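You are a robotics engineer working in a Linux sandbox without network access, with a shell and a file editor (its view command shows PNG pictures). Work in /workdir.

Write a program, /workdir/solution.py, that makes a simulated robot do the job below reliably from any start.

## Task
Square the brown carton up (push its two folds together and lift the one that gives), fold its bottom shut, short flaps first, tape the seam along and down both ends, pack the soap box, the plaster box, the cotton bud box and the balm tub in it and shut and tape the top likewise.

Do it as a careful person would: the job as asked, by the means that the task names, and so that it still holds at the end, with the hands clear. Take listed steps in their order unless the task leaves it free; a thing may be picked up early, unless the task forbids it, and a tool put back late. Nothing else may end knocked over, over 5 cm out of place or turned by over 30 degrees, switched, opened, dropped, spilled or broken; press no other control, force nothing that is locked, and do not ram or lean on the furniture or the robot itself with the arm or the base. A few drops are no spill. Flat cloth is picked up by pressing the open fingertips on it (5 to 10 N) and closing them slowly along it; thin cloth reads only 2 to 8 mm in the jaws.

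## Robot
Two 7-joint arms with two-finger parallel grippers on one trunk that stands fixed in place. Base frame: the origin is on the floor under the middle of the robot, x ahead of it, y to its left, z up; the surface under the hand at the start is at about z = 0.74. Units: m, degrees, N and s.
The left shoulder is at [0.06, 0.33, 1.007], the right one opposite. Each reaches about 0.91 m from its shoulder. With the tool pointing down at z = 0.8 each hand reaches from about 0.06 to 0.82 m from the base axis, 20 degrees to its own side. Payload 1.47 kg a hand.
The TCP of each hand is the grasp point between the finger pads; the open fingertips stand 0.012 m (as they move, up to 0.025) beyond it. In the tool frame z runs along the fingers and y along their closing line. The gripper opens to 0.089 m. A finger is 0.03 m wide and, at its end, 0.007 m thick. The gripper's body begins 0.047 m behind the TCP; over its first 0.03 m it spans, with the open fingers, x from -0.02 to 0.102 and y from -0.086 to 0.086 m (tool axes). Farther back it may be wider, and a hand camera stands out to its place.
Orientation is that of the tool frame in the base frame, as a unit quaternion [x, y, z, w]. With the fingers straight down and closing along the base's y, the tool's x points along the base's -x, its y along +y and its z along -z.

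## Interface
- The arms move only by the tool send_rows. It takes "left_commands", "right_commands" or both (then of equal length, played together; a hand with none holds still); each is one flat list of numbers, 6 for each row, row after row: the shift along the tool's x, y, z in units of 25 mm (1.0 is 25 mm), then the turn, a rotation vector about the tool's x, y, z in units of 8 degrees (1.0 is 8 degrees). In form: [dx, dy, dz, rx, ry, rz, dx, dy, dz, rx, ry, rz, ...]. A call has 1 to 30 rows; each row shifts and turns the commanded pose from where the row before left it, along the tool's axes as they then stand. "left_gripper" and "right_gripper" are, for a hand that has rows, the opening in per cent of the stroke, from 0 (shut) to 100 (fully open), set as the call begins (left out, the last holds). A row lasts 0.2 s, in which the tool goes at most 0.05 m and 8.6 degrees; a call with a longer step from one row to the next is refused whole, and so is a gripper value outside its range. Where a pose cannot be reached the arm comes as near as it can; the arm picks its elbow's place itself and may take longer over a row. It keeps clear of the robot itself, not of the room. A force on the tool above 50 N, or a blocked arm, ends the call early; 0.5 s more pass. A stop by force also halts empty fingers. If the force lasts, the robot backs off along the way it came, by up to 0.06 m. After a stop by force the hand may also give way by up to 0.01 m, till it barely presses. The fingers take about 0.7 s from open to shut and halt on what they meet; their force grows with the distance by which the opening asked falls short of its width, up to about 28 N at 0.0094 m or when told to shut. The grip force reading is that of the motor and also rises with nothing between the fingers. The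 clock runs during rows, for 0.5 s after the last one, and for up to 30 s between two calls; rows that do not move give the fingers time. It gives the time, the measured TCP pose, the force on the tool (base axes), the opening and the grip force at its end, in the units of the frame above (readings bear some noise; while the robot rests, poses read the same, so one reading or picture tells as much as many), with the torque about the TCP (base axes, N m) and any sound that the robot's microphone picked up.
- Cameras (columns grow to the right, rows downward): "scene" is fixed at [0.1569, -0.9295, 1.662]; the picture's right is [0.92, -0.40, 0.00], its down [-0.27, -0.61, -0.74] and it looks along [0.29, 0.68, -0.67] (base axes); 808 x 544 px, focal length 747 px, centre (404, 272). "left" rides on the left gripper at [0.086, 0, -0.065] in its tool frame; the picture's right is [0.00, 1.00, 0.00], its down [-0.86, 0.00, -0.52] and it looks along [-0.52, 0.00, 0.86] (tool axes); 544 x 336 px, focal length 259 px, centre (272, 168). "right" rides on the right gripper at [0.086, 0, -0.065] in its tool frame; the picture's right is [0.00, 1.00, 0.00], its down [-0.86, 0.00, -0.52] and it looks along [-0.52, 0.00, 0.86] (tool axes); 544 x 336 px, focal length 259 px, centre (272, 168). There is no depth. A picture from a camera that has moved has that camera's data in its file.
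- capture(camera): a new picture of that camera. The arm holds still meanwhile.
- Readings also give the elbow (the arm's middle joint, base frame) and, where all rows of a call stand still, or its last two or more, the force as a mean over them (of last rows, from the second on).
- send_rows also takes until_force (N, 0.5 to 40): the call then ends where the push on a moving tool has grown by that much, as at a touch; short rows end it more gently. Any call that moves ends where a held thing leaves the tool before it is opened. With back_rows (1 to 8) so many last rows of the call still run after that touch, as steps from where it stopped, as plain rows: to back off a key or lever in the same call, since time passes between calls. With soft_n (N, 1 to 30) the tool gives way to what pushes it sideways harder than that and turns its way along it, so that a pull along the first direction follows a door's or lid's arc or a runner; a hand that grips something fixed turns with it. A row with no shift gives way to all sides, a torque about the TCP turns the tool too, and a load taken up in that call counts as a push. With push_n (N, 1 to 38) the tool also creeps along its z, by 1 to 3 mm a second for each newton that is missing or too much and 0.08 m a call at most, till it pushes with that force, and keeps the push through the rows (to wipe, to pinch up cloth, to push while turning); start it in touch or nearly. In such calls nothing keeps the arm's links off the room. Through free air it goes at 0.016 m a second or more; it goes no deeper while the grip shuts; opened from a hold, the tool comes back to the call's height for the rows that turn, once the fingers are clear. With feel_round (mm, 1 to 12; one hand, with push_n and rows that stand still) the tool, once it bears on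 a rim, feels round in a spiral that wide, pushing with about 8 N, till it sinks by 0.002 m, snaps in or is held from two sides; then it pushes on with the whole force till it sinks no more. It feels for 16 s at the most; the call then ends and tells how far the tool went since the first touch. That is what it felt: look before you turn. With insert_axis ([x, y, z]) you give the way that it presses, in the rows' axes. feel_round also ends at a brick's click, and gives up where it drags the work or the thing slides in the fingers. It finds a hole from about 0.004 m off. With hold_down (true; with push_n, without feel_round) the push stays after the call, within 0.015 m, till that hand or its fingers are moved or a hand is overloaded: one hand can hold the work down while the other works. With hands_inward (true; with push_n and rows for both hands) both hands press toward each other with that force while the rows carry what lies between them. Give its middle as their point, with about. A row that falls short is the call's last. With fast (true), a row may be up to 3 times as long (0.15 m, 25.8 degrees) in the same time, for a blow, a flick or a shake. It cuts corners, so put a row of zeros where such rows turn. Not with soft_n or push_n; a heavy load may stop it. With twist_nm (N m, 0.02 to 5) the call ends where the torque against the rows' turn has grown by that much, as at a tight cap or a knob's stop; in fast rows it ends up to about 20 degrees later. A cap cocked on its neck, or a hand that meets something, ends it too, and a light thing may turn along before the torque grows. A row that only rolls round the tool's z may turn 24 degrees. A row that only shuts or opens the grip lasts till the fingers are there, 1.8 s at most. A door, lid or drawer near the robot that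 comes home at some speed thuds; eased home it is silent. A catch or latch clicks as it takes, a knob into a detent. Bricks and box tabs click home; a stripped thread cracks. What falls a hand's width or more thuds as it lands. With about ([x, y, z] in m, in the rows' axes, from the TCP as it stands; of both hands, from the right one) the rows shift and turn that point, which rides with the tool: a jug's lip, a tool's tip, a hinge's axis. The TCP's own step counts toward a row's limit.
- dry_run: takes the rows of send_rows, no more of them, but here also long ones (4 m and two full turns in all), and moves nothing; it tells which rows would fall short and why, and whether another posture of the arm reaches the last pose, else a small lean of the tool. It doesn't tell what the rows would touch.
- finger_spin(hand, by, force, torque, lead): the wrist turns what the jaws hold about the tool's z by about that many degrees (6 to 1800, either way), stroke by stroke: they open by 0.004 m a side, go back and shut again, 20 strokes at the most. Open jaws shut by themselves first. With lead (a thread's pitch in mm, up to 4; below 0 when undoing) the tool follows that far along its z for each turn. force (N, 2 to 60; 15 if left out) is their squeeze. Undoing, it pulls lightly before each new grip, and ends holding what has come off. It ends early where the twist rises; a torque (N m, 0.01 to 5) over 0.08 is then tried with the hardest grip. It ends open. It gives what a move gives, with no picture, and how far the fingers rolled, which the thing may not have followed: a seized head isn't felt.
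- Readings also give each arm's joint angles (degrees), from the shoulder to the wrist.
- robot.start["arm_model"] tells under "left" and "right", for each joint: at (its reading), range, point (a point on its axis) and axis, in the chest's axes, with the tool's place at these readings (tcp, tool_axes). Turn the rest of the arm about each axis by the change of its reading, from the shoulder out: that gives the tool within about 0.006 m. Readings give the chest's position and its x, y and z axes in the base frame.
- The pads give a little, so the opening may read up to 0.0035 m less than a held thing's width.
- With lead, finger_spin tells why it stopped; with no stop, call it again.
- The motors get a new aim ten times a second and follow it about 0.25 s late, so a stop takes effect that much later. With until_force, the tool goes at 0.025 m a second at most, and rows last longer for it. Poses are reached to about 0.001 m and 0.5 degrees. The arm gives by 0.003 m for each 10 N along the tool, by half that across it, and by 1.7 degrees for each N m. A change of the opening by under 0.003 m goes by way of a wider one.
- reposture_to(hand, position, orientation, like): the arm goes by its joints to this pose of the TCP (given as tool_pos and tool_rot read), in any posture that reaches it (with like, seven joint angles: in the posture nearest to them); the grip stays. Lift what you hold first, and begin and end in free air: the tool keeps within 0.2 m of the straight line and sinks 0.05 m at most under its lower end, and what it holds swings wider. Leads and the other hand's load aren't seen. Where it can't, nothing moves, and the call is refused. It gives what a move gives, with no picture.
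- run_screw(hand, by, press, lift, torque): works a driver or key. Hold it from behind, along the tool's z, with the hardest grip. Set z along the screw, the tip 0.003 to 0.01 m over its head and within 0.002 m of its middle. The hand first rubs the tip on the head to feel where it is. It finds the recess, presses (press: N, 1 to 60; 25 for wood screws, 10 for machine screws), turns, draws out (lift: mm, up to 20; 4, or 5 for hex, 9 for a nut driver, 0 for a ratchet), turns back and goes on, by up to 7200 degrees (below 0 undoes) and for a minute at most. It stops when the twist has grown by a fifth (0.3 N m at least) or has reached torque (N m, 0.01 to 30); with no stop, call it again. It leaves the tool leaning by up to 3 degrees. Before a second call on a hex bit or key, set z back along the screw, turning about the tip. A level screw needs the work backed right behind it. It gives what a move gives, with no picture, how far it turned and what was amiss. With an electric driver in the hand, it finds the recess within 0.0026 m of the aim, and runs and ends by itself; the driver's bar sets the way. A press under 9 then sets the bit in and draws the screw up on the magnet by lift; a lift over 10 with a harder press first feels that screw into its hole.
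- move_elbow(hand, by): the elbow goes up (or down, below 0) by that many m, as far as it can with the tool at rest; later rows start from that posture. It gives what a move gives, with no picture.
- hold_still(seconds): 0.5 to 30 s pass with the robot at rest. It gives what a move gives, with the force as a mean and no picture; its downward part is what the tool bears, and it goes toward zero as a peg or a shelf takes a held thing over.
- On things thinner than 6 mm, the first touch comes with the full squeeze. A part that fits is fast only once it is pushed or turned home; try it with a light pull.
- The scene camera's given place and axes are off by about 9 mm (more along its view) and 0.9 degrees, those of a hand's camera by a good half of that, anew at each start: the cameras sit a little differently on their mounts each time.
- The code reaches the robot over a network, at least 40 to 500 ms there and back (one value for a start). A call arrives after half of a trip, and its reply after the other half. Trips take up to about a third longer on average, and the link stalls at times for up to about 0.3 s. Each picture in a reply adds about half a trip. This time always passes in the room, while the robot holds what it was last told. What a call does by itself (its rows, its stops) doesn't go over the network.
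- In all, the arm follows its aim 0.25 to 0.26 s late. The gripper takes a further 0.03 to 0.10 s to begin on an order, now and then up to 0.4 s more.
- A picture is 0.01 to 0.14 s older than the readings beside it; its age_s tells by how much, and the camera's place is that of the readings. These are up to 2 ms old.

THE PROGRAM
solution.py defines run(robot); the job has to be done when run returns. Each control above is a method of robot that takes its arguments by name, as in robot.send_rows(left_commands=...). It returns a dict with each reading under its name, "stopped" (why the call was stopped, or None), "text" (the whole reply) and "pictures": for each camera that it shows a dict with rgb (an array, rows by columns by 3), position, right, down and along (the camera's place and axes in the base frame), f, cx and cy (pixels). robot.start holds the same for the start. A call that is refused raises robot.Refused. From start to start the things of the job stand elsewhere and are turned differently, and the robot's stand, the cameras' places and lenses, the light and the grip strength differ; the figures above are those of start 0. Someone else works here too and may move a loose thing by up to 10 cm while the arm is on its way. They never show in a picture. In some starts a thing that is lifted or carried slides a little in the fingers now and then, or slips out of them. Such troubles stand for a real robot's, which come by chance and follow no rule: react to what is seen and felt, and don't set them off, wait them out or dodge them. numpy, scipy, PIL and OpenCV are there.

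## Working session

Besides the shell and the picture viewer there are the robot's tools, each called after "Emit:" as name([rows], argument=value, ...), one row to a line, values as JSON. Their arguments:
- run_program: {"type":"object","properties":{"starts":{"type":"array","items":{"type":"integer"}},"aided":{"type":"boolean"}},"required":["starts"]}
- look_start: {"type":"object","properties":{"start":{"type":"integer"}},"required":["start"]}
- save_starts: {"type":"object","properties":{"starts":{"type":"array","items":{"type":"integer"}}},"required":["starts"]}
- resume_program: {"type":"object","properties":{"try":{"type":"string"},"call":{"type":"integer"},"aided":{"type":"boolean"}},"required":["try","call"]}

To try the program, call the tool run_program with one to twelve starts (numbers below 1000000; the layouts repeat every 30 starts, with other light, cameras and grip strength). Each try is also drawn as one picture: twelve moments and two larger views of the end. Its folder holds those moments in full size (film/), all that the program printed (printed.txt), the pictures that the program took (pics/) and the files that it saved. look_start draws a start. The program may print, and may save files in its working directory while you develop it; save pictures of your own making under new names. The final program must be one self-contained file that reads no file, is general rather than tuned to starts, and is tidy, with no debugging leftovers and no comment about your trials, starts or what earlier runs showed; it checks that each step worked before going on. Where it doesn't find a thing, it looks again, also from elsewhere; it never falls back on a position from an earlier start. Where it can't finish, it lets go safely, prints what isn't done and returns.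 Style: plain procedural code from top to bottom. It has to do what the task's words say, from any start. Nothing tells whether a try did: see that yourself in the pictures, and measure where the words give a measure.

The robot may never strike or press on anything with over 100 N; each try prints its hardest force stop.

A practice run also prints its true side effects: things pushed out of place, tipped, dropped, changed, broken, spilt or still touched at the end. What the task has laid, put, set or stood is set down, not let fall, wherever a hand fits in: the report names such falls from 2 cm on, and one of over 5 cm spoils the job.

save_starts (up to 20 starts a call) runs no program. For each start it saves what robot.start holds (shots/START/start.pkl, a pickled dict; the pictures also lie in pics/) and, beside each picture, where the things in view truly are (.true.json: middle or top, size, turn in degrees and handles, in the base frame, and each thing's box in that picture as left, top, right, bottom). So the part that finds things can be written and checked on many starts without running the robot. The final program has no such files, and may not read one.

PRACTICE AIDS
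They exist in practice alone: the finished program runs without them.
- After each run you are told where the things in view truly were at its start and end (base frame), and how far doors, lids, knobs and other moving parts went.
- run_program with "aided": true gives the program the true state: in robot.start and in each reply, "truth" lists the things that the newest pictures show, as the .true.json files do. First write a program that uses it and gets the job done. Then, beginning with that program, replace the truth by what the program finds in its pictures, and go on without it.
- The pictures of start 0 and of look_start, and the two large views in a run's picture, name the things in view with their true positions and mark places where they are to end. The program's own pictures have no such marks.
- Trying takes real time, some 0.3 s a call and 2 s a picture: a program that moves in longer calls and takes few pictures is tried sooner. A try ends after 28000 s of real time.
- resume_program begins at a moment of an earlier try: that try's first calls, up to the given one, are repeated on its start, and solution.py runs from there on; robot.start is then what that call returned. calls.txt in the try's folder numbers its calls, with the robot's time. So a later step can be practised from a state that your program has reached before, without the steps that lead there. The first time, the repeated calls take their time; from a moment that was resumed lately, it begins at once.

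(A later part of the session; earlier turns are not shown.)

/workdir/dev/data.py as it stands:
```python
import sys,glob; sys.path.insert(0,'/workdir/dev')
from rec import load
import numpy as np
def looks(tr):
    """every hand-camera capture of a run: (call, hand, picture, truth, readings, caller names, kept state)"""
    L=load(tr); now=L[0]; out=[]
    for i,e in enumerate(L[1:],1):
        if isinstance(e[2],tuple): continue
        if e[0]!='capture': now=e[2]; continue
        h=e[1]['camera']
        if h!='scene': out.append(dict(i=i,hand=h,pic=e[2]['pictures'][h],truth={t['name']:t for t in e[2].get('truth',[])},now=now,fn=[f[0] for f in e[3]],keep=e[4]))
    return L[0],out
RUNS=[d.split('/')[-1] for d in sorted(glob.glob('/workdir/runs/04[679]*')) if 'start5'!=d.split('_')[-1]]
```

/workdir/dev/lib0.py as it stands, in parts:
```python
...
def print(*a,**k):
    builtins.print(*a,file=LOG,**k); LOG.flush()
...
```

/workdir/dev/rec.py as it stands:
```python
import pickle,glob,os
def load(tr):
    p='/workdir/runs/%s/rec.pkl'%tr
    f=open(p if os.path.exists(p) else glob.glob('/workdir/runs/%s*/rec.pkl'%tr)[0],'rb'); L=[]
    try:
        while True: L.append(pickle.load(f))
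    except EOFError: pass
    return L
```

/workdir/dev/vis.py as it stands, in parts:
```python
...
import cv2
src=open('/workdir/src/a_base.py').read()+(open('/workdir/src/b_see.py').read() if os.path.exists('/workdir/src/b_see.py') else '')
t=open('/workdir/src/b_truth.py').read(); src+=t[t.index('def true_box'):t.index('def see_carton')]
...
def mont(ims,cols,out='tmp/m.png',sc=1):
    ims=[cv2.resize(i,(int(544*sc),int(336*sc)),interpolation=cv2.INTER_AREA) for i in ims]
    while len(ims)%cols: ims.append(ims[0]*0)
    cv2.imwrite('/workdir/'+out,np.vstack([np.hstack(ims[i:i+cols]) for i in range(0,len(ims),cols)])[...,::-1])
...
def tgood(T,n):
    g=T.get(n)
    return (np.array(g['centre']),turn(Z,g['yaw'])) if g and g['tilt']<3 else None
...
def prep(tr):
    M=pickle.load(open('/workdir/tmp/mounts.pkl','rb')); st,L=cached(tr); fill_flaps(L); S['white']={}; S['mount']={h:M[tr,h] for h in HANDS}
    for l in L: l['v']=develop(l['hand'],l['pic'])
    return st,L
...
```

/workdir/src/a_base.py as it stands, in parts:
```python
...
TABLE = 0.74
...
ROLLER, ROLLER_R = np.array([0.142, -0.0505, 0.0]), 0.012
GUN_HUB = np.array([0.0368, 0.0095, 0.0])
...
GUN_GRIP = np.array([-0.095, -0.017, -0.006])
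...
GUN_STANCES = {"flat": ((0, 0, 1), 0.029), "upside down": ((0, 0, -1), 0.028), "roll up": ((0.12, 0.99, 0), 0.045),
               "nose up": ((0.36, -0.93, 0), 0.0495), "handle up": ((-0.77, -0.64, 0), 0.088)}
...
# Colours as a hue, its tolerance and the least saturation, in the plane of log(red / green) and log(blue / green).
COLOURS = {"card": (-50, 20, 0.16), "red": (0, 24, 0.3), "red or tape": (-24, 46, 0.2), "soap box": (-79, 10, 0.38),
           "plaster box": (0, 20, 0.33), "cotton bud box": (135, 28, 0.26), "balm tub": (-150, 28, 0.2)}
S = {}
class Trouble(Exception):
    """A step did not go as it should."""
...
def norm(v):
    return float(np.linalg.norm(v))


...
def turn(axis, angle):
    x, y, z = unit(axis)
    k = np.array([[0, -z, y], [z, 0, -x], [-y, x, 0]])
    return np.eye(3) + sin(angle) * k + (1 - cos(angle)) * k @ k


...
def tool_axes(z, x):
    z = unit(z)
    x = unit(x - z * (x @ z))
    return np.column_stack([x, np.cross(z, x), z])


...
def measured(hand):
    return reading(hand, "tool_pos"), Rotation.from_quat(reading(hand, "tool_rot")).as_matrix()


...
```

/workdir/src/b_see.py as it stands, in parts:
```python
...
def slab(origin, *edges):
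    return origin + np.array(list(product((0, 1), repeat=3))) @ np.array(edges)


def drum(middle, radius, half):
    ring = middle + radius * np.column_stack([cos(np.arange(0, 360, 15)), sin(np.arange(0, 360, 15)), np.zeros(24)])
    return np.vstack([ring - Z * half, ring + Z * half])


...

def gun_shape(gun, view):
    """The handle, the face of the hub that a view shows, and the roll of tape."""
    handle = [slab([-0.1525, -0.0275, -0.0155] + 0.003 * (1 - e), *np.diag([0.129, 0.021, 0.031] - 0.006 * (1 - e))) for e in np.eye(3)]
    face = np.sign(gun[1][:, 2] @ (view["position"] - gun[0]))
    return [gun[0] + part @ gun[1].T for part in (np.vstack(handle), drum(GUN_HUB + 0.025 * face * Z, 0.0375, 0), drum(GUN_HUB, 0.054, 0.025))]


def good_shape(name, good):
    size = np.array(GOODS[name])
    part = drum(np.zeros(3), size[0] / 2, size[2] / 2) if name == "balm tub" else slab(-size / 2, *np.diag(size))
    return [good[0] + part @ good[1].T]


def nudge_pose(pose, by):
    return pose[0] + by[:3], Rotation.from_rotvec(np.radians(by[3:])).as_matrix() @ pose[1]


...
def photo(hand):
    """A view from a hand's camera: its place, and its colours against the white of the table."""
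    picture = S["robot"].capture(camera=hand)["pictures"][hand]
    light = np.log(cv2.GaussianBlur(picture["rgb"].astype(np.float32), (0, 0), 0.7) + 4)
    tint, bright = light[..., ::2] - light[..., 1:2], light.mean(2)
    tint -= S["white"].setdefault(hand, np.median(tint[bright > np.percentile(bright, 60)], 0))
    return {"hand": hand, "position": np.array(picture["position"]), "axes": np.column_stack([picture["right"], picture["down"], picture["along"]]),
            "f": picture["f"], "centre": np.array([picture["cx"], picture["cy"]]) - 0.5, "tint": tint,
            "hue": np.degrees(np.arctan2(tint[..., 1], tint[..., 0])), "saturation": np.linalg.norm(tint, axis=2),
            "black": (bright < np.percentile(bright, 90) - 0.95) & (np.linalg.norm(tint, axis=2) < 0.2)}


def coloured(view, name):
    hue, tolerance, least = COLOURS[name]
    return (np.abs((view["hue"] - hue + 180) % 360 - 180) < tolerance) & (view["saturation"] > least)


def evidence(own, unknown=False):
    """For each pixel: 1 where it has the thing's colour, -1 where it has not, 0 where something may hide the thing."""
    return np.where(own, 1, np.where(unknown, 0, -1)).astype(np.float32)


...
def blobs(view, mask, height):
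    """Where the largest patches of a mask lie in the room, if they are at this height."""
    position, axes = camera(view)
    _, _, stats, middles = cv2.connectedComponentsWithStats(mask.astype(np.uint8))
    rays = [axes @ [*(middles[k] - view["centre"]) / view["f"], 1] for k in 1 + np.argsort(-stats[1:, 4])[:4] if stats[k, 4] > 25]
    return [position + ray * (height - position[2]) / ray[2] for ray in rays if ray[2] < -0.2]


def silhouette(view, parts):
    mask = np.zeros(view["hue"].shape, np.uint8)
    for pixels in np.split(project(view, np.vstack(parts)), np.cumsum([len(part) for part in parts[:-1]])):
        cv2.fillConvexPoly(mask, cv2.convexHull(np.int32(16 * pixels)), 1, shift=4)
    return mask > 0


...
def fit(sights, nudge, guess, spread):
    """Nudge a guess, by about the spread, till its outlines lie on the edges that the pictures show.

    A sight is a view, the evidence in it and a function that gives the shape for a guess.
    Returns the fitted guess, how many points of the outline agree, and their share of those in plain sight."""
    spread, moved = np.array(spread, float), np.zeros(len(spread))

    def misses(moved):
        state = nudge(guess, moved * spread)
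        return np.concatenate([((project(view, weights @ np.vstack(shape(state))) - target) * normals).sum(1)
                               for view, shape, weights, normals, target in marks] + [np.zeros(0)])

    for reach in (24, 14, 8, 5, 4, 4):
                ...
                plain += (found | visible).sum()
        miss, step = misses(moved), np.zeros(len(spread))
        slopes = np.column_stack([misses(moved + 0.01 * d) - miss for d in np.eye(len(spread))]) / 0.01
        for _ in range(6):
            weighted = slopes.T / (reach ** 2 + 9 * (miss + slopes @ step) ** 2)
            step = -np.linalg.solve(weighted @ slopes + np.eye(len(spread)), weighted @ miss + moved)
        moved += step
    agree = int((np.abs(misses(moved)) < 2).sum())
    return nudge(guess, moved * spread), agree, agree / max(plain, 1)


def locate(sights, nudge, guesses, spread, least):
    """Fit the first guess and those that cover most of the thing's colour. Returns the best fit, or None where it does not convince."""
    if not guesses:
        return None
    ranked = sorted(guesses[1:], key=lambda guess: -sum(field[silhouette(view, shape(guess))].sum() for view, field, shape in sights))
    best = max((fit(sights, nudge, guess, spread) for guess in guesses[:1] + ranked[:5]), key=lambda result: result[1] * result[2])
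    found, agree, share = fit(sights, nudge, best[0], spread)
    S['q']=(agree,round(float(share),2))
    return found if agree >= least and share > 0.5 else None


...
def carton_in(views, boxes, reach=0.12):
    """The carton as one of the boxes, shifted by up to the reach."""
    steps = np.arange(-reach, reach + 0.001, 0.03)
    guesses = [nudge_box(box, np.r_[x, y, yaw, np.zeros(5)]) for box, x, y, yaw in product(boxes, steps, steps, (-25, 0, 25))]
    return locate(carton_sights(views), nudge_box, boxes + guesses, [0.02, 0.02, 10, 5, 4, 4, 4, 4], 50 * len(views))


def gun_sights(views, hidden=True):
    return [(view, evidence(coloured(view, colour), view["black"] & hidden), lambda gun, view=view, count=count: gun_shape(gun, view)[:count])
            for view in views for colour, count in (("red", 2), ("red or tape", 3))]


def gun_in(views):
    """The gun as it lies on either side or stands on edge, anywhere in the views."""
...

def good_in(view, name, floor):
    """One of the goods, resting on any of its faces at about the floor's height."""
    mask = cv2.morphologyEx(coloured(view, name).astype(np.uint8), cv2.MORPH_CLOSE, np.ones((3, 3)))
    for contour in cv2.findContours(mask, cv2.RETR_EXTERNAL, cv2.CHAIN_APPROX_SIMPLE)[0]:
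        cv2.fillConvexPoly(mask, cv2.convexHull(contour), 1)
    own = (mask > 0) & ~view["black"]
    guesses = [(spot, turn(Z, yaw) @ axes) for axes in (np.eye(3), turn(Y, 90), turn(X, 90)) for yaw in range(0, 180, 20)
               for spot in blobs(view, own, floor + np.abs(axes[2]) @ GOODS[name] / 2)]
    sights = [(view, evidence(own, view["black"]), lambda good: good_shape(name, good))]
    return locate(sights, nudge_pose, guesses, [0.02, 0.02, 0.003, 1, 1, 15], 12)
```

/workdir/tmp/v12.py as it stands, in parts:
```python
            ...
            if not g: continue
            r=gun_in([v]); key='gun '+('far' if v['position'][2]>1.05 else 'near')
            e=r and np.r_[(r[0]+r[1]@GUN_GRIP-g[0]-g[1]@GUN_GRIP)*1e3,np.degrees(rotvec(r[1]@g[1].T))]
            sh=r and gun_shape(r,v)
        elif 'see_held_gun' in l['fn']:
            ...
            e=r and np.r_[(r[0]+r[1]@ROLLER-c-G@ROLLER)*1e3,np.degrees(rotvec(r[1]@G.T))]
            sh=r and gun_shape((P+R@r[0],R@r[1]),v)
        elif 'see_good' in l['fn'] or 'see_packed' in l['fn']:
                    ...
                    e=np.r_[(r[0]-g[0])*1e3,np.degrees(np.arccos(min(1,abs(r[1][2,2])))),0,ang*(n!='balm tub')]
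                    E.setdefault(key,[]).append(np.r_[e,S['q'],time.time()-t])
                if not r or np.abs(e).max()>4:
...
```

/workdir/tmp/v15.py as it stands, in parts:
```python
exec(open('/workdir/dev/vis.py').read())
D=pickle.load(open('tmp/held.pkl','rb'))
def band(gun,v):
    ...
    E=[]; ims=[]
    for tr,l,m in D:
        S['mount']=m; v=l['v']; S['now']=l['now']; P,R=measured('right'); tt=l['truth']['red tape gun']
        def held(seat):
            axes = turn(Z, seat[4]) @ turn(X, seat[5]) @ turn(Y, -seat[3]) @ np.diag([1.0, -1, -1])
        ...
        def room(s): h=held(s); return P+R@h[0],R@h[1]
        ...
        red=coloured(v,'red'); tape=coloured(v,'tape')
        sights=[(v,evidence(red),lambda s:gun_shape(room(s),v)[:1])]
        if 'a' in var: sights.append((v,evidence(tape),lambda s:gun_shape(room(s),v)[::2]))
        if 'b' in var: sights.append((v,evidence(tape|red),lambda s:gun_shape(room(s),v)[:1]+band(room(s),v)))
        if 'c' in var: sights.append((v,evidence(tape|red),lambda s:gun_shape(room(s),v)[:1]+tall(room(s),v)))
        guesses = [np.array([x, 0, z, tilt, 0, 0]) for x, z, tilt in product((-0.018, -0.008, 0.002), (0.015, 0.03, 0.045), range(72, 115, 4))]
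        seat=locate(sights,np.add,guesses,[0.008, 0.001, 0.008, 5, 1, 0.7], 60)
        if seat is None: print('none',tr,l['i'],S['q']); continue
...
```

View /workdir/tmp/mbo.png

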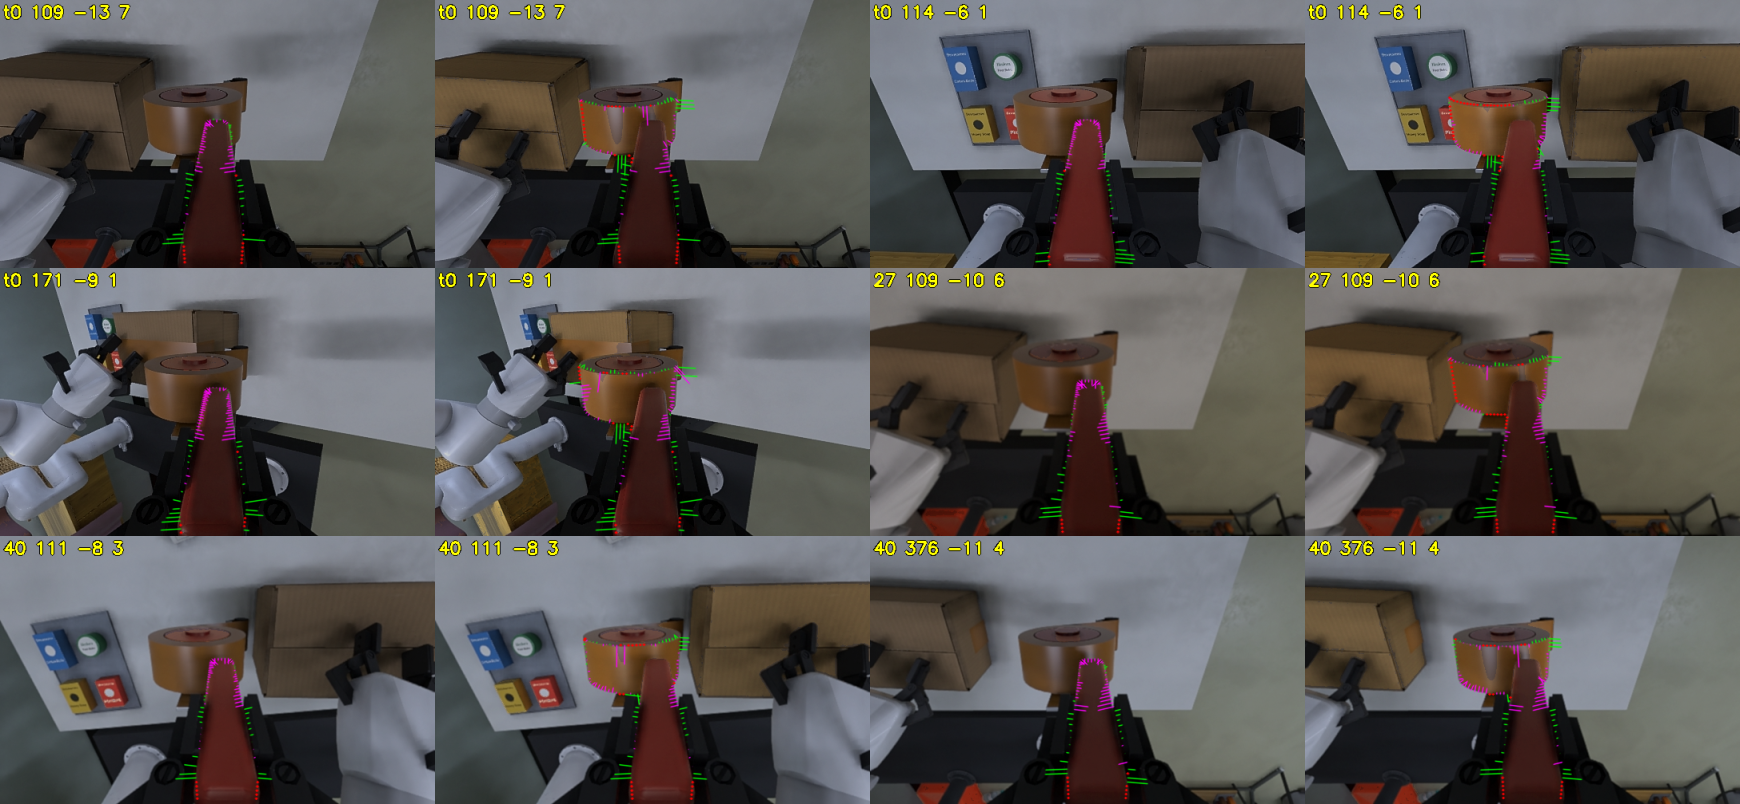

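```bash
cd /workdir && python - <<'E'
s=open('tmp/v15.py').read()
s=s.replace("sights=[(v,evidence(red),lambda s:gun_shape(room(s),v)[:1])]","""U=v['black'] if 'u' in var else False
        sights=[(v,evidence(red,U),lambda s:gun_shape(room(s),v)[:1])]
        br=np.log(v['rgb'].mean(2)+4); dark=br<np.percentile(br,90)-.45
        if 'r' in var: sights.append((v,evidence(v['black'],tape|red),lambda s:[room(s)[0]+drum(ROLLER,.012,.028)@room(s)[1].T]))
        if 'd' in var: sights.append((v,evidence(tape|red|dark),lambda s:gun_shape(room(s),v)[::2]))
        if 'e' in var: sights.append((v,evidence(tape|red,dark),lambda s:gun_shape(room(s),v)[::2]))""")
s=s.replace("evidence(tape|red),lambda s:gun_shape(room(s),v)[:1]+band","evidence(tape|red,U),lambda s:gun_shape(room(s),v)[:1]+band")
s=s.replace("seat=locate(sights,np.add,guesses,[0.008, 0.001, 0.008, 5, 1, 0.7], 60)","seat=locate(sights,np.add,guesses,[0.008, 0.001, 0.008, 5, 1, 0.7], 30)")
s=s.replace("D=pickle","exec(open('src/b_see.py').read().replace('share > 0.5','share > 0.2').split('def locate')[1].split('# ---')[0].join(['def locate','']))\nD=pickle")
open('tmp/v15.py','w').write(s)
E
(python tmp/v15.py bou bour ud udr > tmp/o0.txt 2>&1 & python tmp/v15.py ue uer boud boudr > tmp/o1.txt 2>&1; wait); cat tmp/o0.txt tmp/o1.txt
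```

```text
bou mean [ 2.8  0.4  1.6 -0.4  0.9  0.1  0.7 -0.7  1.9] sd [11.7  1.1  4.1  0.2  3.3  0.3  3.6  0.7  3.8] max [84.6  2.3 21.9] [56.    0.22]
bour mean [-0.6  0.3  2.3 -0.4 -0.1  0.1 -0.2 -0.7  2.8] sd [2.8 1.1 2.7 0.2 0.8 0.3 1.3 0.7 2.6] max [9.  2.5 8.3] [63.    0.35]
none 046_start0 171 (51, 0.18)
none 049_start57 438 (50, 0.2)
ud mean [16.7  0.6 -4.6 -0.4  4.5 -0.2  5.5 -0.5 -3.2] sd [32.7  1.2 11.   0.2  9.3  0.2 10.3  0.8  9. ] max [88.3  3.2 40.6] [57.    0.21]
none 049_start50 442 (59, 0.19)
udr mean [ 6.2  0.7 -1.7 -0.5  1.6 -0.2  2.2 -0.5 -0.7] sd [21.3  0.9  7.6  0.2  6.2  0.3  6.2  0.7  5.8] max [88.1  3.2 37.1] [52.   0.2]
ue mean [ 9.   0.4 -1.2 -0.4  2.3 -0.1  3.2 -0.6 -0.7] sd [21.9  1.   5.6  0.2  6.1  0.2  7.4  0.7  5.2] max [80.1  2.5 21.9] [49.    0.22]
uer mean [ 1.8  0.4 -0.1 -0.4  0.4 -0.1  0.8 -0.6  0.5] sd [11.6  1.   4.9  0.2  3.4  0.3  3.5  0.7  4.2] max [76.2  3.1 27.8] [48.   0.2]
none 046_start0 171 (70, 0.17)
none 047_start2 166 (80, 0.18)
none 049_start33 172 (89, 0.2)
none 049_start54 164 (80, 0.19)
boud mean [ 3.4  0.6  0.6 -0.5  0.9 -0.   1.1 -0.6  1.2] sd [16.2  1.   5.3  0.2  4.6  0.3  5.   0.7  4.8] max [80.3  3.9 22.9] [74.    0.21]
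none 046_start0 171 (65, 0.14)
none 047_start2 166 (84, 0.18)
none 047_start9 170 (94, 0.2)
none 049_start33 172 (75, 0.17)
none 049_start50 172 (90, 0.2)
none 049_start54 164 (79, 0.17)
none 049_start54 433 (73, 0.2)
boudr mean [-1.   0.5  2.  -0.5 -0.3  0.  -0.2 -0.6  2.5] sd [2.6 0.8 1.6 0.2 0.8 0.3 1.  0.7 1.6] max [8.2 2.6 6.1] [89.    0.29]
```

```bash
cd /workdir && python - <<'E'
s=open('tmp/v15.py').read()
s=s.replace("        if 'a' in var:","""        if 'f' in var: sights.append((v,evidence(tape,v['black']|red),lambda s:[room(s)[0]+drum(GUN_HUB-.015*Z,.054,.01)@room(s)[1].T]))
        if 'g' in var: sights.append((v,evidence(tape,v['black']|red),lambda s:[room(s)[0]+drum(GUN_HUB,.054,.025)@room(s)[1].T]))
        if 'h' in var: sights.append((v,evidence(tape|red|dark,False)*(~v['black']|silhouette(v,[P+R@np.array([0,0,.05])+slab(np.array([-.05,-.1,.06]),.12*X,.2*Y,.15*Z)@R.T])),lambda s:gun_shape(room(s),v)[2:]))
        if 'a' in var:""")
s=s.replace("    for tr,l,m in D:\n","    for tr,l,m in D:\n        if 'tape_seam' in l['fn'] and (150<l['i']<200 or l['i']>420): continue\n")
open('tmp/v15.py','w').write(s)
E
(python tmp/v15.py fourd four gourd > tmp/o0.txt 2>&1 & python tmp/v15.py gour boudr foud > tmp/o1.txt 2>&1; wait); cat tmp/o0.txt tmp/o1.txt
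```

```text
fourd mean [-1.3  0.3  2.  -0.3 -0.5  0.1 -0.2 -0.5  2.5] sd [2.3 0.7 1.4 0.1 0.7 0.3 0.9 0.6 1.4] max [7.9 2.  5.5] [76.    0.28]
four mean [ 1.5  0.2  2.2 -0.3  0.5  0.1  0.4 -0.5  2.2] sd [6.1 0.9 2.1 0.2 1.8 0.3 1.7 0.7 2.3] max [16.8  1.8  8.5] [69.    0.46]
gourd mean [-1.5  0.2  2.2 -0.3 -0.5  0.  -0.3 -0.5  2.6] sd [2.2 0.8 1.5 0.1 0.7 0.3 0.9 0.7 1.4] max [7.9 2.  5.6] [75.    0.27]
gour mean [-11.1  -0.2   1.3  -0.2  -3.    0.   -3.9  -0.6   2.6] sd [15.9  0.9  4.3  0.2  4.4  0.2  5.3  0.6  3. ] max [47.8  2.3 12.4] [53.    0.36]
boudr mean [-1.5  0.5  2.  -0.4 -0.5  0.  -0.3 -0.5  2.5] sd [2.3 0.8 1.5 0.1 0.7 0.3 0.9 0.6 1.5] max [8.  2.4 5.4] [90.   0.3]
foud mean [-0.7  0.3  2.  -0.3 -0.3 -0.  -0.1 -0.5  2.4] sd [3.  0.7 1.5 0.1 0.9 0.3 1.  0.6 1.5] max [7.9 2.  5.8] [74.    0.29]
```

```bash
cd /workdir && python - <<'E'
s=open('/workdir/src/a_base.py').read()
a=s.index('COLOURS = {'); b=s.index('S = {}')
s=s[:a]+'''COLOURS = {"card": (-47, 23, 0.16), "tape": (-52, 20, 0.3), "red": (0, 24, 0.3), "soap box": (-81, 11, 0.25),
           "plaster box": (0, 20, 0.3), "cotton bud box": (135, 28, 0.26), "balm tub": (-150, 28, 0.2)}

'''+s[b:]
open('/workdir/src/a_base.py','w').write(s)
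s=open('/workdir/src/b_see.py').read()
s=s.replace('''"black": (bright < np.percentile(bright, 90) - 0.95) & (np.linalg.norm(tint, axis=2) < 0.2)}''','''"shade": shade, "black": (shade > 0.95) & (np.linalg.norm(tint, axis=2) < 0.2)}''')
s=s.replace('''    return {"hand": hand, "position"''','''    shade = np.percentile(bright, 90) - bright
    return {"hand": hand, "position"''')
a=s.index('def gun_shape'); b=s.index('def good_shape')
s=s[:a]+'''def gun_shape(gun, names):
    """The named parts of the tape gun."""
    if "gun parts" not in S:
        handle = [slab([-0.1525, -0.0275, -0.0155] + 0.003 * (1 - e), *np.diag([0.129, 0.021, 0.031] - 0.006 * (1 - e))) for e in np.eye(3)]
        S["gun parts"] = {"handle": np.vstack(handle), "roll": drum(GUN_HUB, 0.054, 0.025), "roller": drum(ROLLER, ROLLER_R, 0.028),
                          "hub": drum(GUN_HUB + 0.025 * Z, 0.0375, 0)}
    return [gun[0] + S["gun parts"][name] @ gun[1].T for name in names]


'''+s[b:]
s=s.replace('''    found, agree, share = fit(sights, nudge, best[0], spread)
    S['q']=(agree,round(float(share),2))
    return found if agree >= least and share > 0.5 else None''','''    found, merit = fit(sights, nudge, best[0], spread)
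    S['q']=round(merit)
    return found if merit >= least else None''').replace("key=lambda result: result[1] * result[2])","key=lambda result: result[1])")
s=s.replace("return nudge(guess, moved * spread), agree, agree / max(plain, 1)","return nudge(guess, moved * spread), agree ** 2 / max(plain, 1)")
s=s.replace("Returns the fitted guess, how many points of the outline agree, and their share of those in plain sight.","Returns the fitted guess and its merit: the points of the outline that agree, times their share of those in plain sight.")
s=s.replace("50 * len(views))","42 * len(views))")
a=s.index('def gun_sights'); b=s.index('def good_in')
s=s[:a]+'''def gun_in(view, guesses):
    """The tape gun near one of the guesses."""
    red, black = coloured(view, "red"), view["black"]
    sights = [(view, evidence(red, black), lambda gun: gun_shape(gun, ["handle", "hub"] if gun[1][2, 2] > 0.9 else ["handle"])),
              (view, evidence(red | coloured(view, "card"), black), lambda gun: gun_shape(gun, ["handle", "roll"]))]
    return locate(sights, nudge_pose, guesses, [0.02, 0.02, 0.002, 1.5, 1.5, 15], 50)


def gun_guesses(view):
    """All the ways that the gun could rest with its hub or handle on a red patch."""
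    guesses = []
    for (up, height), part in product(GUN_STANCES.values(), (GUN_HUB, GUN_GRIP)):
        axes = tool_axes(up, X).T
        for spot, yaw in product(blobs(view, coloured(view, "red"), TABLE + height + axes[2] @ part), range(0, 360, 20)):
            guesses.append((spot - turn(Z, yaw) @ axes @ part, turn(Z, yaw) @ axes))
    return guesses


def see_held_gun():
    """Find how the gun sits in the right hand's fingers."""
    view, hand = photo("right"), measured("right")
    red, tape, black = coloured(view, "red"), coloured(view, "tape"), view["black"]

    def held(seat):
        axes = turn(Z, seat[4]) @ turn(X, seat[5]) @ turn(Y, -seat[3]) @ np.diag([1.0, -1, -1])
        return seat[:3] - axes @ GUN_GRIP, axes

    def sight(field, *names):
        return view, field, lambda seat: gun_shape((hand[0] + hand[1] @ held(seat)[0], hand[1] @ held(seat)[1]), names)

    # The roll's face mirrors the room at this angle, so its rim is told by its shade and not by its colour.
    sights = [sight(evidence(red, black), "handle"), sight(evidence(tape, black | red), "roll"), sight(evidence(black, tape | red), "roller"),
              sight(evidence(tape | red | (view["shade"] > 0.45)), "handle", "roll")]
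    guesses = [np.array([x, 0, z, tilt, 0, 0]) for x, z, tilt in product((-0.018, -0.008, 0.002), (0.015, 0.03, 0.045), range(72, 115, 4))]
    seat = locate(sights, np.add, guesses, [0.008, 0.001, 0.008, 5, 1, 0.7], 18)
    if seat is None:
        raise Trouble("the tape gun does not hang in the fingers as it should")
    S["held"] = held(seat)


'''+s[b:]
s=s.replace("[0.02, 0.02, 0.003, 1, 1, 15], 12)","[0.02, 0.02, 0.003, 1, 1, 15], 14)")
open('/workdir/src/b_see.py','w').write(s)
s=open('/workdir/tmp/v12.py').read()
s=s.replace("r=gun_in([v])","r=gun_in(v,gun_guesses(v) if v['position'][2]>1.05 else [nudge_pose(g,np.array([.004,-.004,0,0,0,2]))])").replace("gun_shape(r,v)","gun_shape(r,['handle','roll'])").replace("R@r[1]),v)","R@r[1]),['handle','roll'])")
s=s.replace("S['q'],time","S['q'],0,time")
open('/workdir/tmp/v12.py','w').write(s)
E
(python tmp/v12.py 0 > tmp/o0.txt 2>&1 & python tmp/v12.py 1 > tmp/o1.txt 2>&1; wait); cat tmp/o0.txt tmp/o1.txt | cut -c1-200
```

```text
046_start0 171 held None 14
047_start9 114 held [-7.7  0.7  1.6 -0.2 -2.2  0.6] 48
047_start9 170 held [ 78.3   4.4 -22.5  -1.4  22.    0. ] 24
049_start32 114 held [-8.  -0.6  2.2 -0.3 -2.2  0.5] 55
049_start32 221 soap box far None 12
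049_start32 224 balm tub near None 8
049_start32 373 held [-2.  -1.1  5.5 -0.1 -0.2 -0.2] 62
049_start40 167 held [ 80.3  -1.  -18.4  -0.2  23.1  -0. ] 21
049_start40 222 soap box far None 2
049_start40 245 soap box in [ 2.7 -5.6 -0.1  0.1  0.  -0.5] 49
049_start40 250 plaster box far None 9
049_start40 271 soap box in [ 2.7 -5.   0.1  0.2  0.  -0.9] 53
049_start40 376 held [-1.4 -0.1  4.8 -0.4 -0.2 -0.2] 63
049_start40 438 held [ 8.8 -0.6  4.1 -0.4  2.7 -0.3] 41
049_start54 164 held None 14
049_start54 222 balm tub near None 11
049_start54 433 held None 13
049_start57 221 soap box far None 9
049_start57 224 soap box near None 8
049_start57 438 held None 11
balm tub far 20 med [-1.2  0.6  0.6  0.   0.   0. ] mad [1.4 2.1 0.1 0.  0.  0. ] agree min 17.0 share min 0.0 t 0.10
balm tub in 5 med [ 0.1  0.4 -1.5  0.1  0.   0. ] mad [0.8 1.  0.2 0.  0.  0. ] agree min 19.0 share min 0.0 t 0.09
balm tub near 12 med [-1.3  0.1 -0.9  0.1  0.   0. ] mad [0.7 1.2 1.3 0.1 0.  0. ] agree min 24.0 share min 0.0 t 0.10
cotton bud box far 15 med [-1.   0.6  0.5  0.1  0.   0.1] mad [1.  1.4 0.2 0.1 0.  0.8] agree min 18.0 share min 0.0 t 0.08
cotton bud box in 10 med [1.1 1.6 0.5 0.1 0.  0.3] mad [0.6 0.4 0.5 0.1 0.  0.2] agree min 31.0 share min 0.0 t 0.08
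cotton bud box near 5 med [-0.1 -0.4  0.5  0.2  0.   0. ] mad [0.4 1.1 1.2 0.1 0.  0.2] agree min 41.0 share min 0.0 t 0.09
gun far 16 med [ 0.2 -0.6 -0.4 -0.1 -0.1  0.1] mad [0.8 0.7 0.7 0.4 0.3 0.3] agree min 101.0 share min 0.0 t 0.34
gun near 20 med [ 0.9 -0.2  1.1 -0.1  0.1 -0.1] mad [1.2 1.2 0.7 0.1 0.5 0.2] agree min 102.0 share min 0.0 t 0.05
held 24 med [-1.2  0.4  2.5 -0.3 -0.3 -0.1] mad [2.5 1.2 2.1 0.1 0.9 0.5] agree min 21.0 share min 0.0 t 0.57
plaster box far 9 med [-1.6  0.4  0.3  0.1  0.   0.2] mad [0.9 1.4 0.4 0.1 0.  0.7] agree min 20.0 share min 0.0 t 0.08
plaster box in 5 med [-1.8 -2.7  0.2  0.3  0.   0.4] mad [1.7 0.5 0.1 0.1 0.  0.2] agree min 38.0 share min 0.0 t 0.09
plaster box near 10 med [-0.3 -0.8 -0.1  0.1  0.   0.2] mad [1.5 1.1 0.7 0.1 0.  0.5] agree min 41.0 share min 0.0 t 0.09
soap box far 2 med [-2.2  0.1  0.3  0.1  0.   0.7] mad [0.8 1.1 0.2 0.1 0.  0. ] agree min 37.0 share min 0.0 t 0.10
soap box in 10 med [ 0.4 -2.4  0.3  0.2  0.  -0.5] mad [1.9 0.5 0.5 0.1 0.  0.7] agree min 48.0 share min 0.0 t 0.09
soap box near 4 med [-0.4 -0.4 -0.   0.1  0.  -0.1] mad [1.3 0.6 0.7 0.1 0.  0.1] agree min 15.0 share min 0.0 t 0.10
047_start2 166 held None 16
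049_start31 172 held None 12
049_start31 248 soap box in [ 4.1 -4.8  0.4  0.3  0.  -0.5] 51
049_start31 441 held [ 92.7  -2.  -48.4   0.   26.6   0. ] 19
049_start33 172 held None 14
049_start33 227 soap box far None 3
049_start50 116 held [-4.6 -0.4  2.2 -0.3 -1.2 -0.6] 50
049_start50 172 held None 17
049_start50 228 balm tub near None 10
049_start50 255 balm tub near [ 0.2  4.1 -2.7  0.3  0.  -0. ] 31
049_start50 383 held [-4.9  0.3  1.  -0.3 -1.4 -0.2] 56
049_start50 442 held [ 8.5 -1.8  0.7 -0.1  2.5 -0.3] 19
049_start56 168 held None 10
049_start56 440 held [ 7.9  0.8  2.1 -0.6  2.6 -0.5] 33
balm tub far 16 med [ 0.6 -0.2  0.7  0.1  0.   0. ] mad [0.4 1.3 0.2 0.  0.  0. ] agree min 18.0 share min 0.0 t 0.10
balm tub in 4 med [ 0.7  1.2 -1.5  0.1  0.   0. ] mad [0.  0.6 0.1 0.  0.  0. ] agree min 20.0 share min 0.0 t 0.10
balm tub near 11 med [ 0.2 -1.4 -0.6  0.2  0.   0. ] mad [1.  0.8 1.3 0.1 0.  0. ] agree min 14.0 share min 0.0 t 0.10
cotton bud box far 12 med [0.5 0.1 0.7 0.2 0.  0.5] mad [0.8 1.3 0.3 0.  0.  0.4] agree min 22.0 share min 0.0 t 0.09
cotton bud box in 8 med [1.8 2.1 0.8 0.1 0.  0.6] mad [0.4 0.4 0.6 0.1 0.  0.3] agree min 39.0 share min 0.0 t 0.09
cotton bud box near 4 med [ 1.9 -1.2  1.3  0.2  0.   0.1] mad [0.4 0.7 0.6 0.1 0.  0.2] agree min 36.0 share min 0.0 t 0.10
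gun far 15 med [ 0.2 -0.6  0.2 -0.   0.   0.2] mad [0.5 0.5 0.9 0.3 0.3 0.2] agree min 121.0 share min 0.0 t 0.37
gun near 23 med [ 0.6  0.1  2.  -0.2 -0.  -0.1] mad [1.3 0.5 0.8 0.2 0.7 0.2] agree min 158.0 share min 0.0 t 0.05
held 24 med [-0.4  0.2  2.  -0.3 -0.2 -0.1] mad [2.8 1.  0.9 0.3 0.7 0.3] agree min 19.0 share min 0.0 t 0.60
plaster box far 7 med [-0.4  0.1  0.5  0.1  0.   0.1] mad [0.2 0.5 0.2 0.  0.  0.9] agree min 29.0 share min 0.0 t 0.09
plaster box in 4 med [ 1.5 -1.7 -0.4  0.2  0.  -0.1] mad [0.7 0.4 0.3 0.1 0.  0.4] agree min 42.0 share min 0.0 t 0.10
plaster box near 8 med [ 0.8 -1.   0.8  0.1  0.   0.1] mad [0.7 0.9 0.6 0.  0.  0.3] agree min 38.0 share min 0.0 t 0.10
soap box far 3 med [0.2 0.3 0.6 0.  0.  0.3] mad [2.1 0.4 0.  0.  0.  0.2] agree min 26.0 share min 0.0 t 0.09
soap box in 8 med [ 3.  -2.9  0.7  0.2  0.  -0.8] mad [1.2 1.  0.4 0.  0.  0.4] agree min 47.0 share min 0.0 t 0.10
soap box near 4 med [ 0.9 -0.7  0.4  0.2  0.   0. ] mad [0.8 0.5 0.7 0.1 0.  0.8] agree min 34.0 share min 0.0 t 0.10
```

```bash
cd /workdir && cat > tmp/v16.py <<'E'
exec(open('/workdir/dev/vis.py').read())
ims=[]
for tr,ii in (('049_start32',(221,224)),('049_start57',(221,224)),('049_start33',(227,)),('049_start40',(245,))):
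    st,L=prep(tr)
    for l in L:
        if l['i'] in ii:
            v=l['v']; g=tgood(l['truth'],'soap box'); m=silhouette(v,good_shape('soap box',g))&(v['saturation']>.15)
            print(tr,l['i'],np.percentile(v['hue'][m],[5,25,50,75,95]).round(),np.percentile(v['saturation'][m],[5,25,50,75,95]).round(2),S['white']['left'])
            im=v['rgb'].copy(); im[coloured(v,'soap box')]=(255,0,255); ims+=[v['rgb'],im]
mont(ims,4,sc=.8)
E
python tmp/v16.py
```

```text
049_start32 221 [-79. -76. -73. -71. -65.] [0.2  0.36 0.47 0.71 0.94] [-0.00137472 -0.02520061]
049_start32 224 [-81. -80. -79. -77. -72.] [0.34 0.75 1.01 1.11 1.19] [-0.00137472 -0.02520061]
049_start57 221 [-75. -73. -71. -68. -64.] [0.17 0.26 0.36 0.44 0.56] [ 0.05123305 -0.03780222]
049_start57 224 [-80. -80. -79. -78. -72.] [0.35 0.83 1.02 1.08 1.2 ] [ 0.05123305 -0.03780222]
049_start33 227 [-70. -68. -66. -64. -60.] [0.16 0.21 0.26 0.3  0.34] [-0.00940919 -0.01460719]
049_start40 245 [-79. -78. -77. -74. -56.] [0.39 0.86 1.01 1.14 1.22] [-0.02088308  0.0623765 ]
```

View /workdir/tmp/m.png

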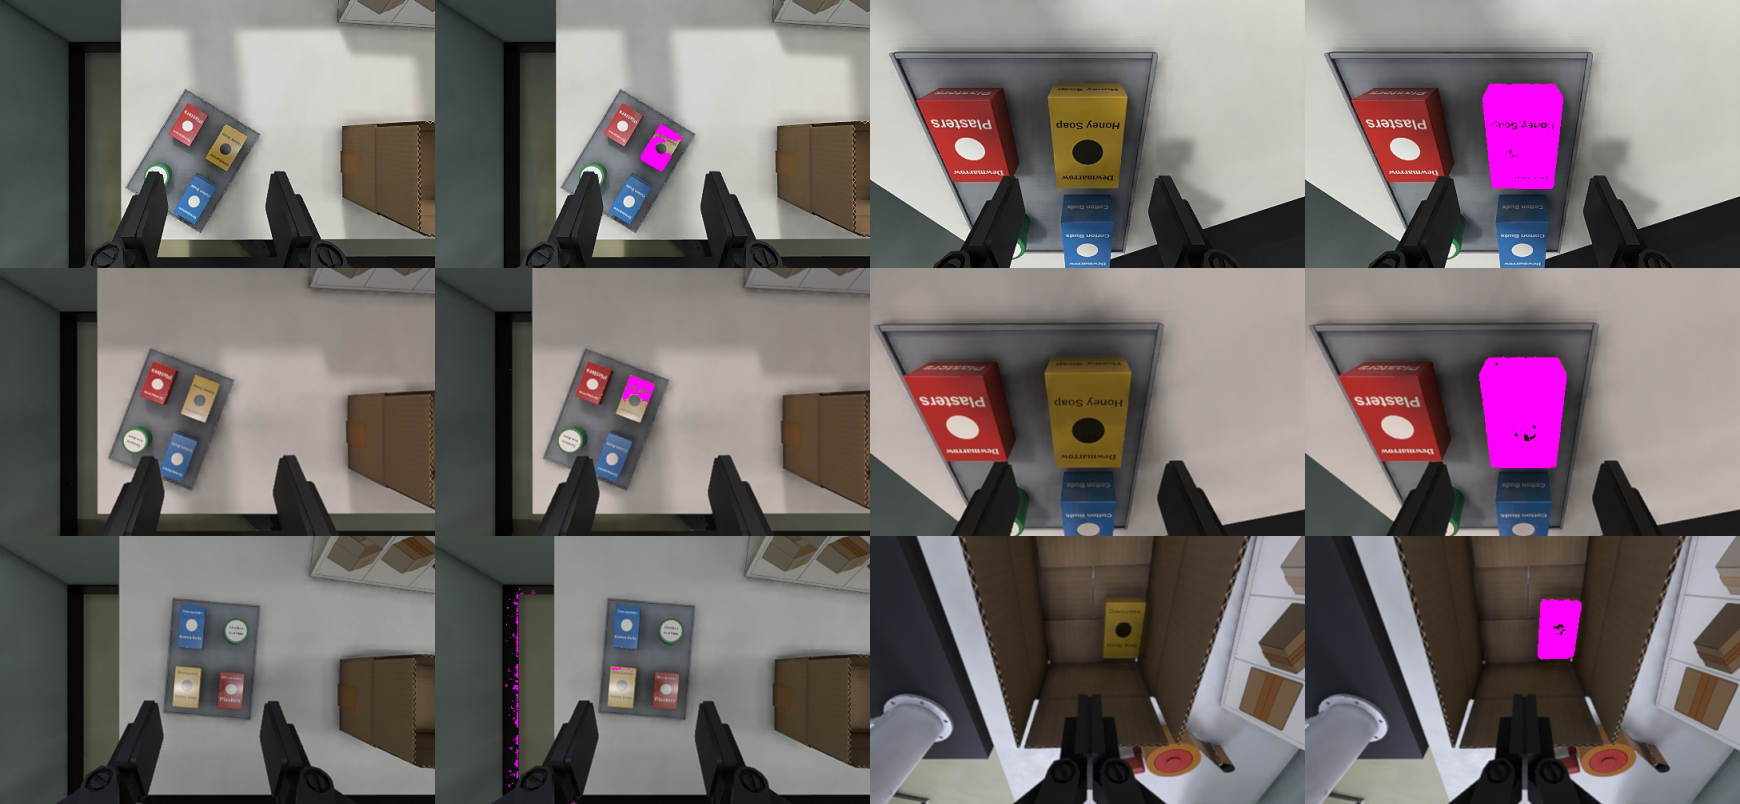

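```bash
cd /workdir && for t in 049_start53 049_start34 047_start27; do echo == $t; grep -v '^  ' runs/$t/log.txt | tail -n 12 | cut -c1-260; done; python - <<'E'
import sys; sys.path.insert(0,'dev')
from rec import load
for t in ('049_start53','049_start34','047_start27'):
    L=load(t)
    for e in L[-4:]:
        if e[0]=='send_rows' and e[2]['stopped']: print(t,len(e[1]['right_commands'])//6,e[2]['stopped'],[x for x in e[2].get('truth',[]) if 'gun' in x['name']])
E
```

```text
== 049_start53
#102 take_gun>grip:239 t208 L[479,-162,943] F[-0,3,11] w60 R[643,-435,994] F[0,0,-4] w22
#103 shut_and_tape>take_gun:542 t210 L[479,-162,943] F[-1,3,12] w60 R[641,-434,1054] F[0,-0,-4] w22 tap[687,-410,945] y7 t65
#104 shut_and_tape>take_gun:543 t212 L[479,-162,943] F[-1,2,11] w60 R[542,-416,1079] F[-0,-0,-4] w22 tap[523,-400,962] y-175 t98
#105 take_gun>wait:243 t214 L[479,-162,943] F[-1,1,12] w60 R[542,-416,1080] F[-0,0,-3] w22
#106 take_gun>see_held_gun:300 PIC right
#107 shut_and_tape>tape_seam:617 t217 L[479,-162,943] F[-1,3,12] w60 R[503,-468,1139] F[-0,-0,-4] w22 tap[517,-368,1075] y80 t90
#108 shut_and_tape>tape_seam:617 t219 L[479,-162,943] F[0,2,12] w60 R[532,-343,1152] F[-0,-0,-3] w22 tap[547,-246,1083] y80 t90
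#109 shut_and_tape>tape_seam:617 t221 L[479,-162,943] F[-0,2,11] w60 R[571,-127,1172] F[-1,-1,-3] w22 tap[584,-39,1091] y81 t90
#110 shut_and_tape>tape_seam:617 t223 L[479,-162,943] F[-1,2,11] w60 R[507,-22,1157] F[0,-1,1] w0 <thud>
, line 221, in go
<run_path>.Trouble: a thing slipped out of the right hand

== 049_start34
#101 take_gun>see_gun:295 PIC right
#102 shut_and_tape>take_gun:533 t213 L[480,-160,944] F[-1,2,12] w60 R[533,-510,817] F[-0,0,-0] w56
#103 shut_and_tape>take_gun:534 t215 L[480,-160,944] F[-1,2,10] w60 R[533,-510,787] F[-0,0,1] w56
#104 shut_and_tape>take_gun:536 t217 L[480,-160,944] F[-1,2,11] w60 R[533,-509,787] F[0,2,-0] w22
#105 shut_and_tape>take_gun:540 t223 L[480,-160,944] F[-2,2,11] w60 R[680,-478,993] F[0,-0,-4] w22 tap[724,-451,883] y11 t63
#106 take_gun>grip:239 t225 L[480,-160,944] F[-1,2,11] w60 R[680,-478,993] F[1,-0,-3] w22
#107 shut_and_tape>take_gun:542 t227 L[480,-160,944] F[0,1,10] w60 R[680,-476,1054] F[0,-0,-5] w22 tap[723,-449,944] y12 t63
#108 shut_and_tape>take_gun:543 t229 L[480,-161,948] F[-1,1,6] w59 R[572,-427,1074] F[0,-1,0] w0 B[484,-130,866] y-10 W88 bo s90,90 l87,87 STOP row 10 (right hand): the held thing left the tool; the comm
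#109 shut_and_tape>take_gun:543 t230 L[482,-161,943] F[-1,2,13] w59 B[485,-130,866] y-9 W88 bo s90,90 l90,90
, line 221, in go
<run_path>.Trouble: a thing slipped out of the right hand

== 047_start27
#103 shut_and_tape>take_gun:524 t234 L[439,-162,943] F[-1,3,13] w61 R[388,-409,787] F[0,0,-0] w22
#104 shut_and_tape>take_gun:528 t240 L[439,-163,943] F[-2,3,13] w61 R[538,-409,994] F[-1,-0,-4] w22 B[437,-133,866] y-6 W87 bo s90,90 l90,90 tap[599,-393,892] y-2 t59
#105 take_gun>grip:235 t242 L[439,-163,943] F[-2,3,12] w61 R[538,-409,994] F[-1,1,-4] w22 B[438,-134,866] y-6 W87 bo s90,90 l90,90
#106 shut_and_tape>take_gun:530 t244 L[439,-163,943] F[-1,2,12] w61 R[538,-409,1054] F[0,-0,-4] w22 tap[600,-393,953] y-2 t59
#107 shut_and_tape>take_gun:531 t247 L[439,-163,943] F[-1,3,12] w61 R[511,-385,1129] F[-0,-0,-3] w22 tap[508,-368,1011] y-165 t92
#108 take_gun>wait:239 t249 L[439,-163,943] F[-2,2,12] w61 R[511,-385,1129] F[1,1,-3] w22 B[438,-134,866] y-7 W87 bo s90,90 l90,90
#109 take_gun>see_held_gun:293 PIC right
#110 shut_and_tape>tape_seam:605 t253 L[439,-162,947] F[-1,0,6] w60 R[483,-432,1174] F[0,0,-0] w0 B[438,-132,866] y-4 W88 bo s90,90 l88,87 tap[439,-337,827] y-57 t90 <thud> STOP row 9 (right hand): the held thing left the tool; the comma
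#111 shut_and_tape>tape_seam:605 t254 L[440,-162,943] F[-2,2,11] w60 B[438,-132,866] y-4 W88 bo s90,90 l90,90
lution.py", line 217, in go
<run_path>.Trouble: a thing slipped out of the fingers

049_start34 10 stopped in row 10 (right hand): the held thing left the tool; the commanded pose is now the measured one []
047_start27 9 stopped in row 9 (right hand): the held thing left the tool; the commanded pose is now the measured one [{'name': 'red tape gun', 'centre': [0.439, -0.337, 0.827], 'size': [0.307, 0.125, 0.058], 'yaw': -57.0, 'tilt': 90, 'foot_top_z': [0.671, 0.983], 'handles': [[0.412, -0.296, 0.908]]}]
```

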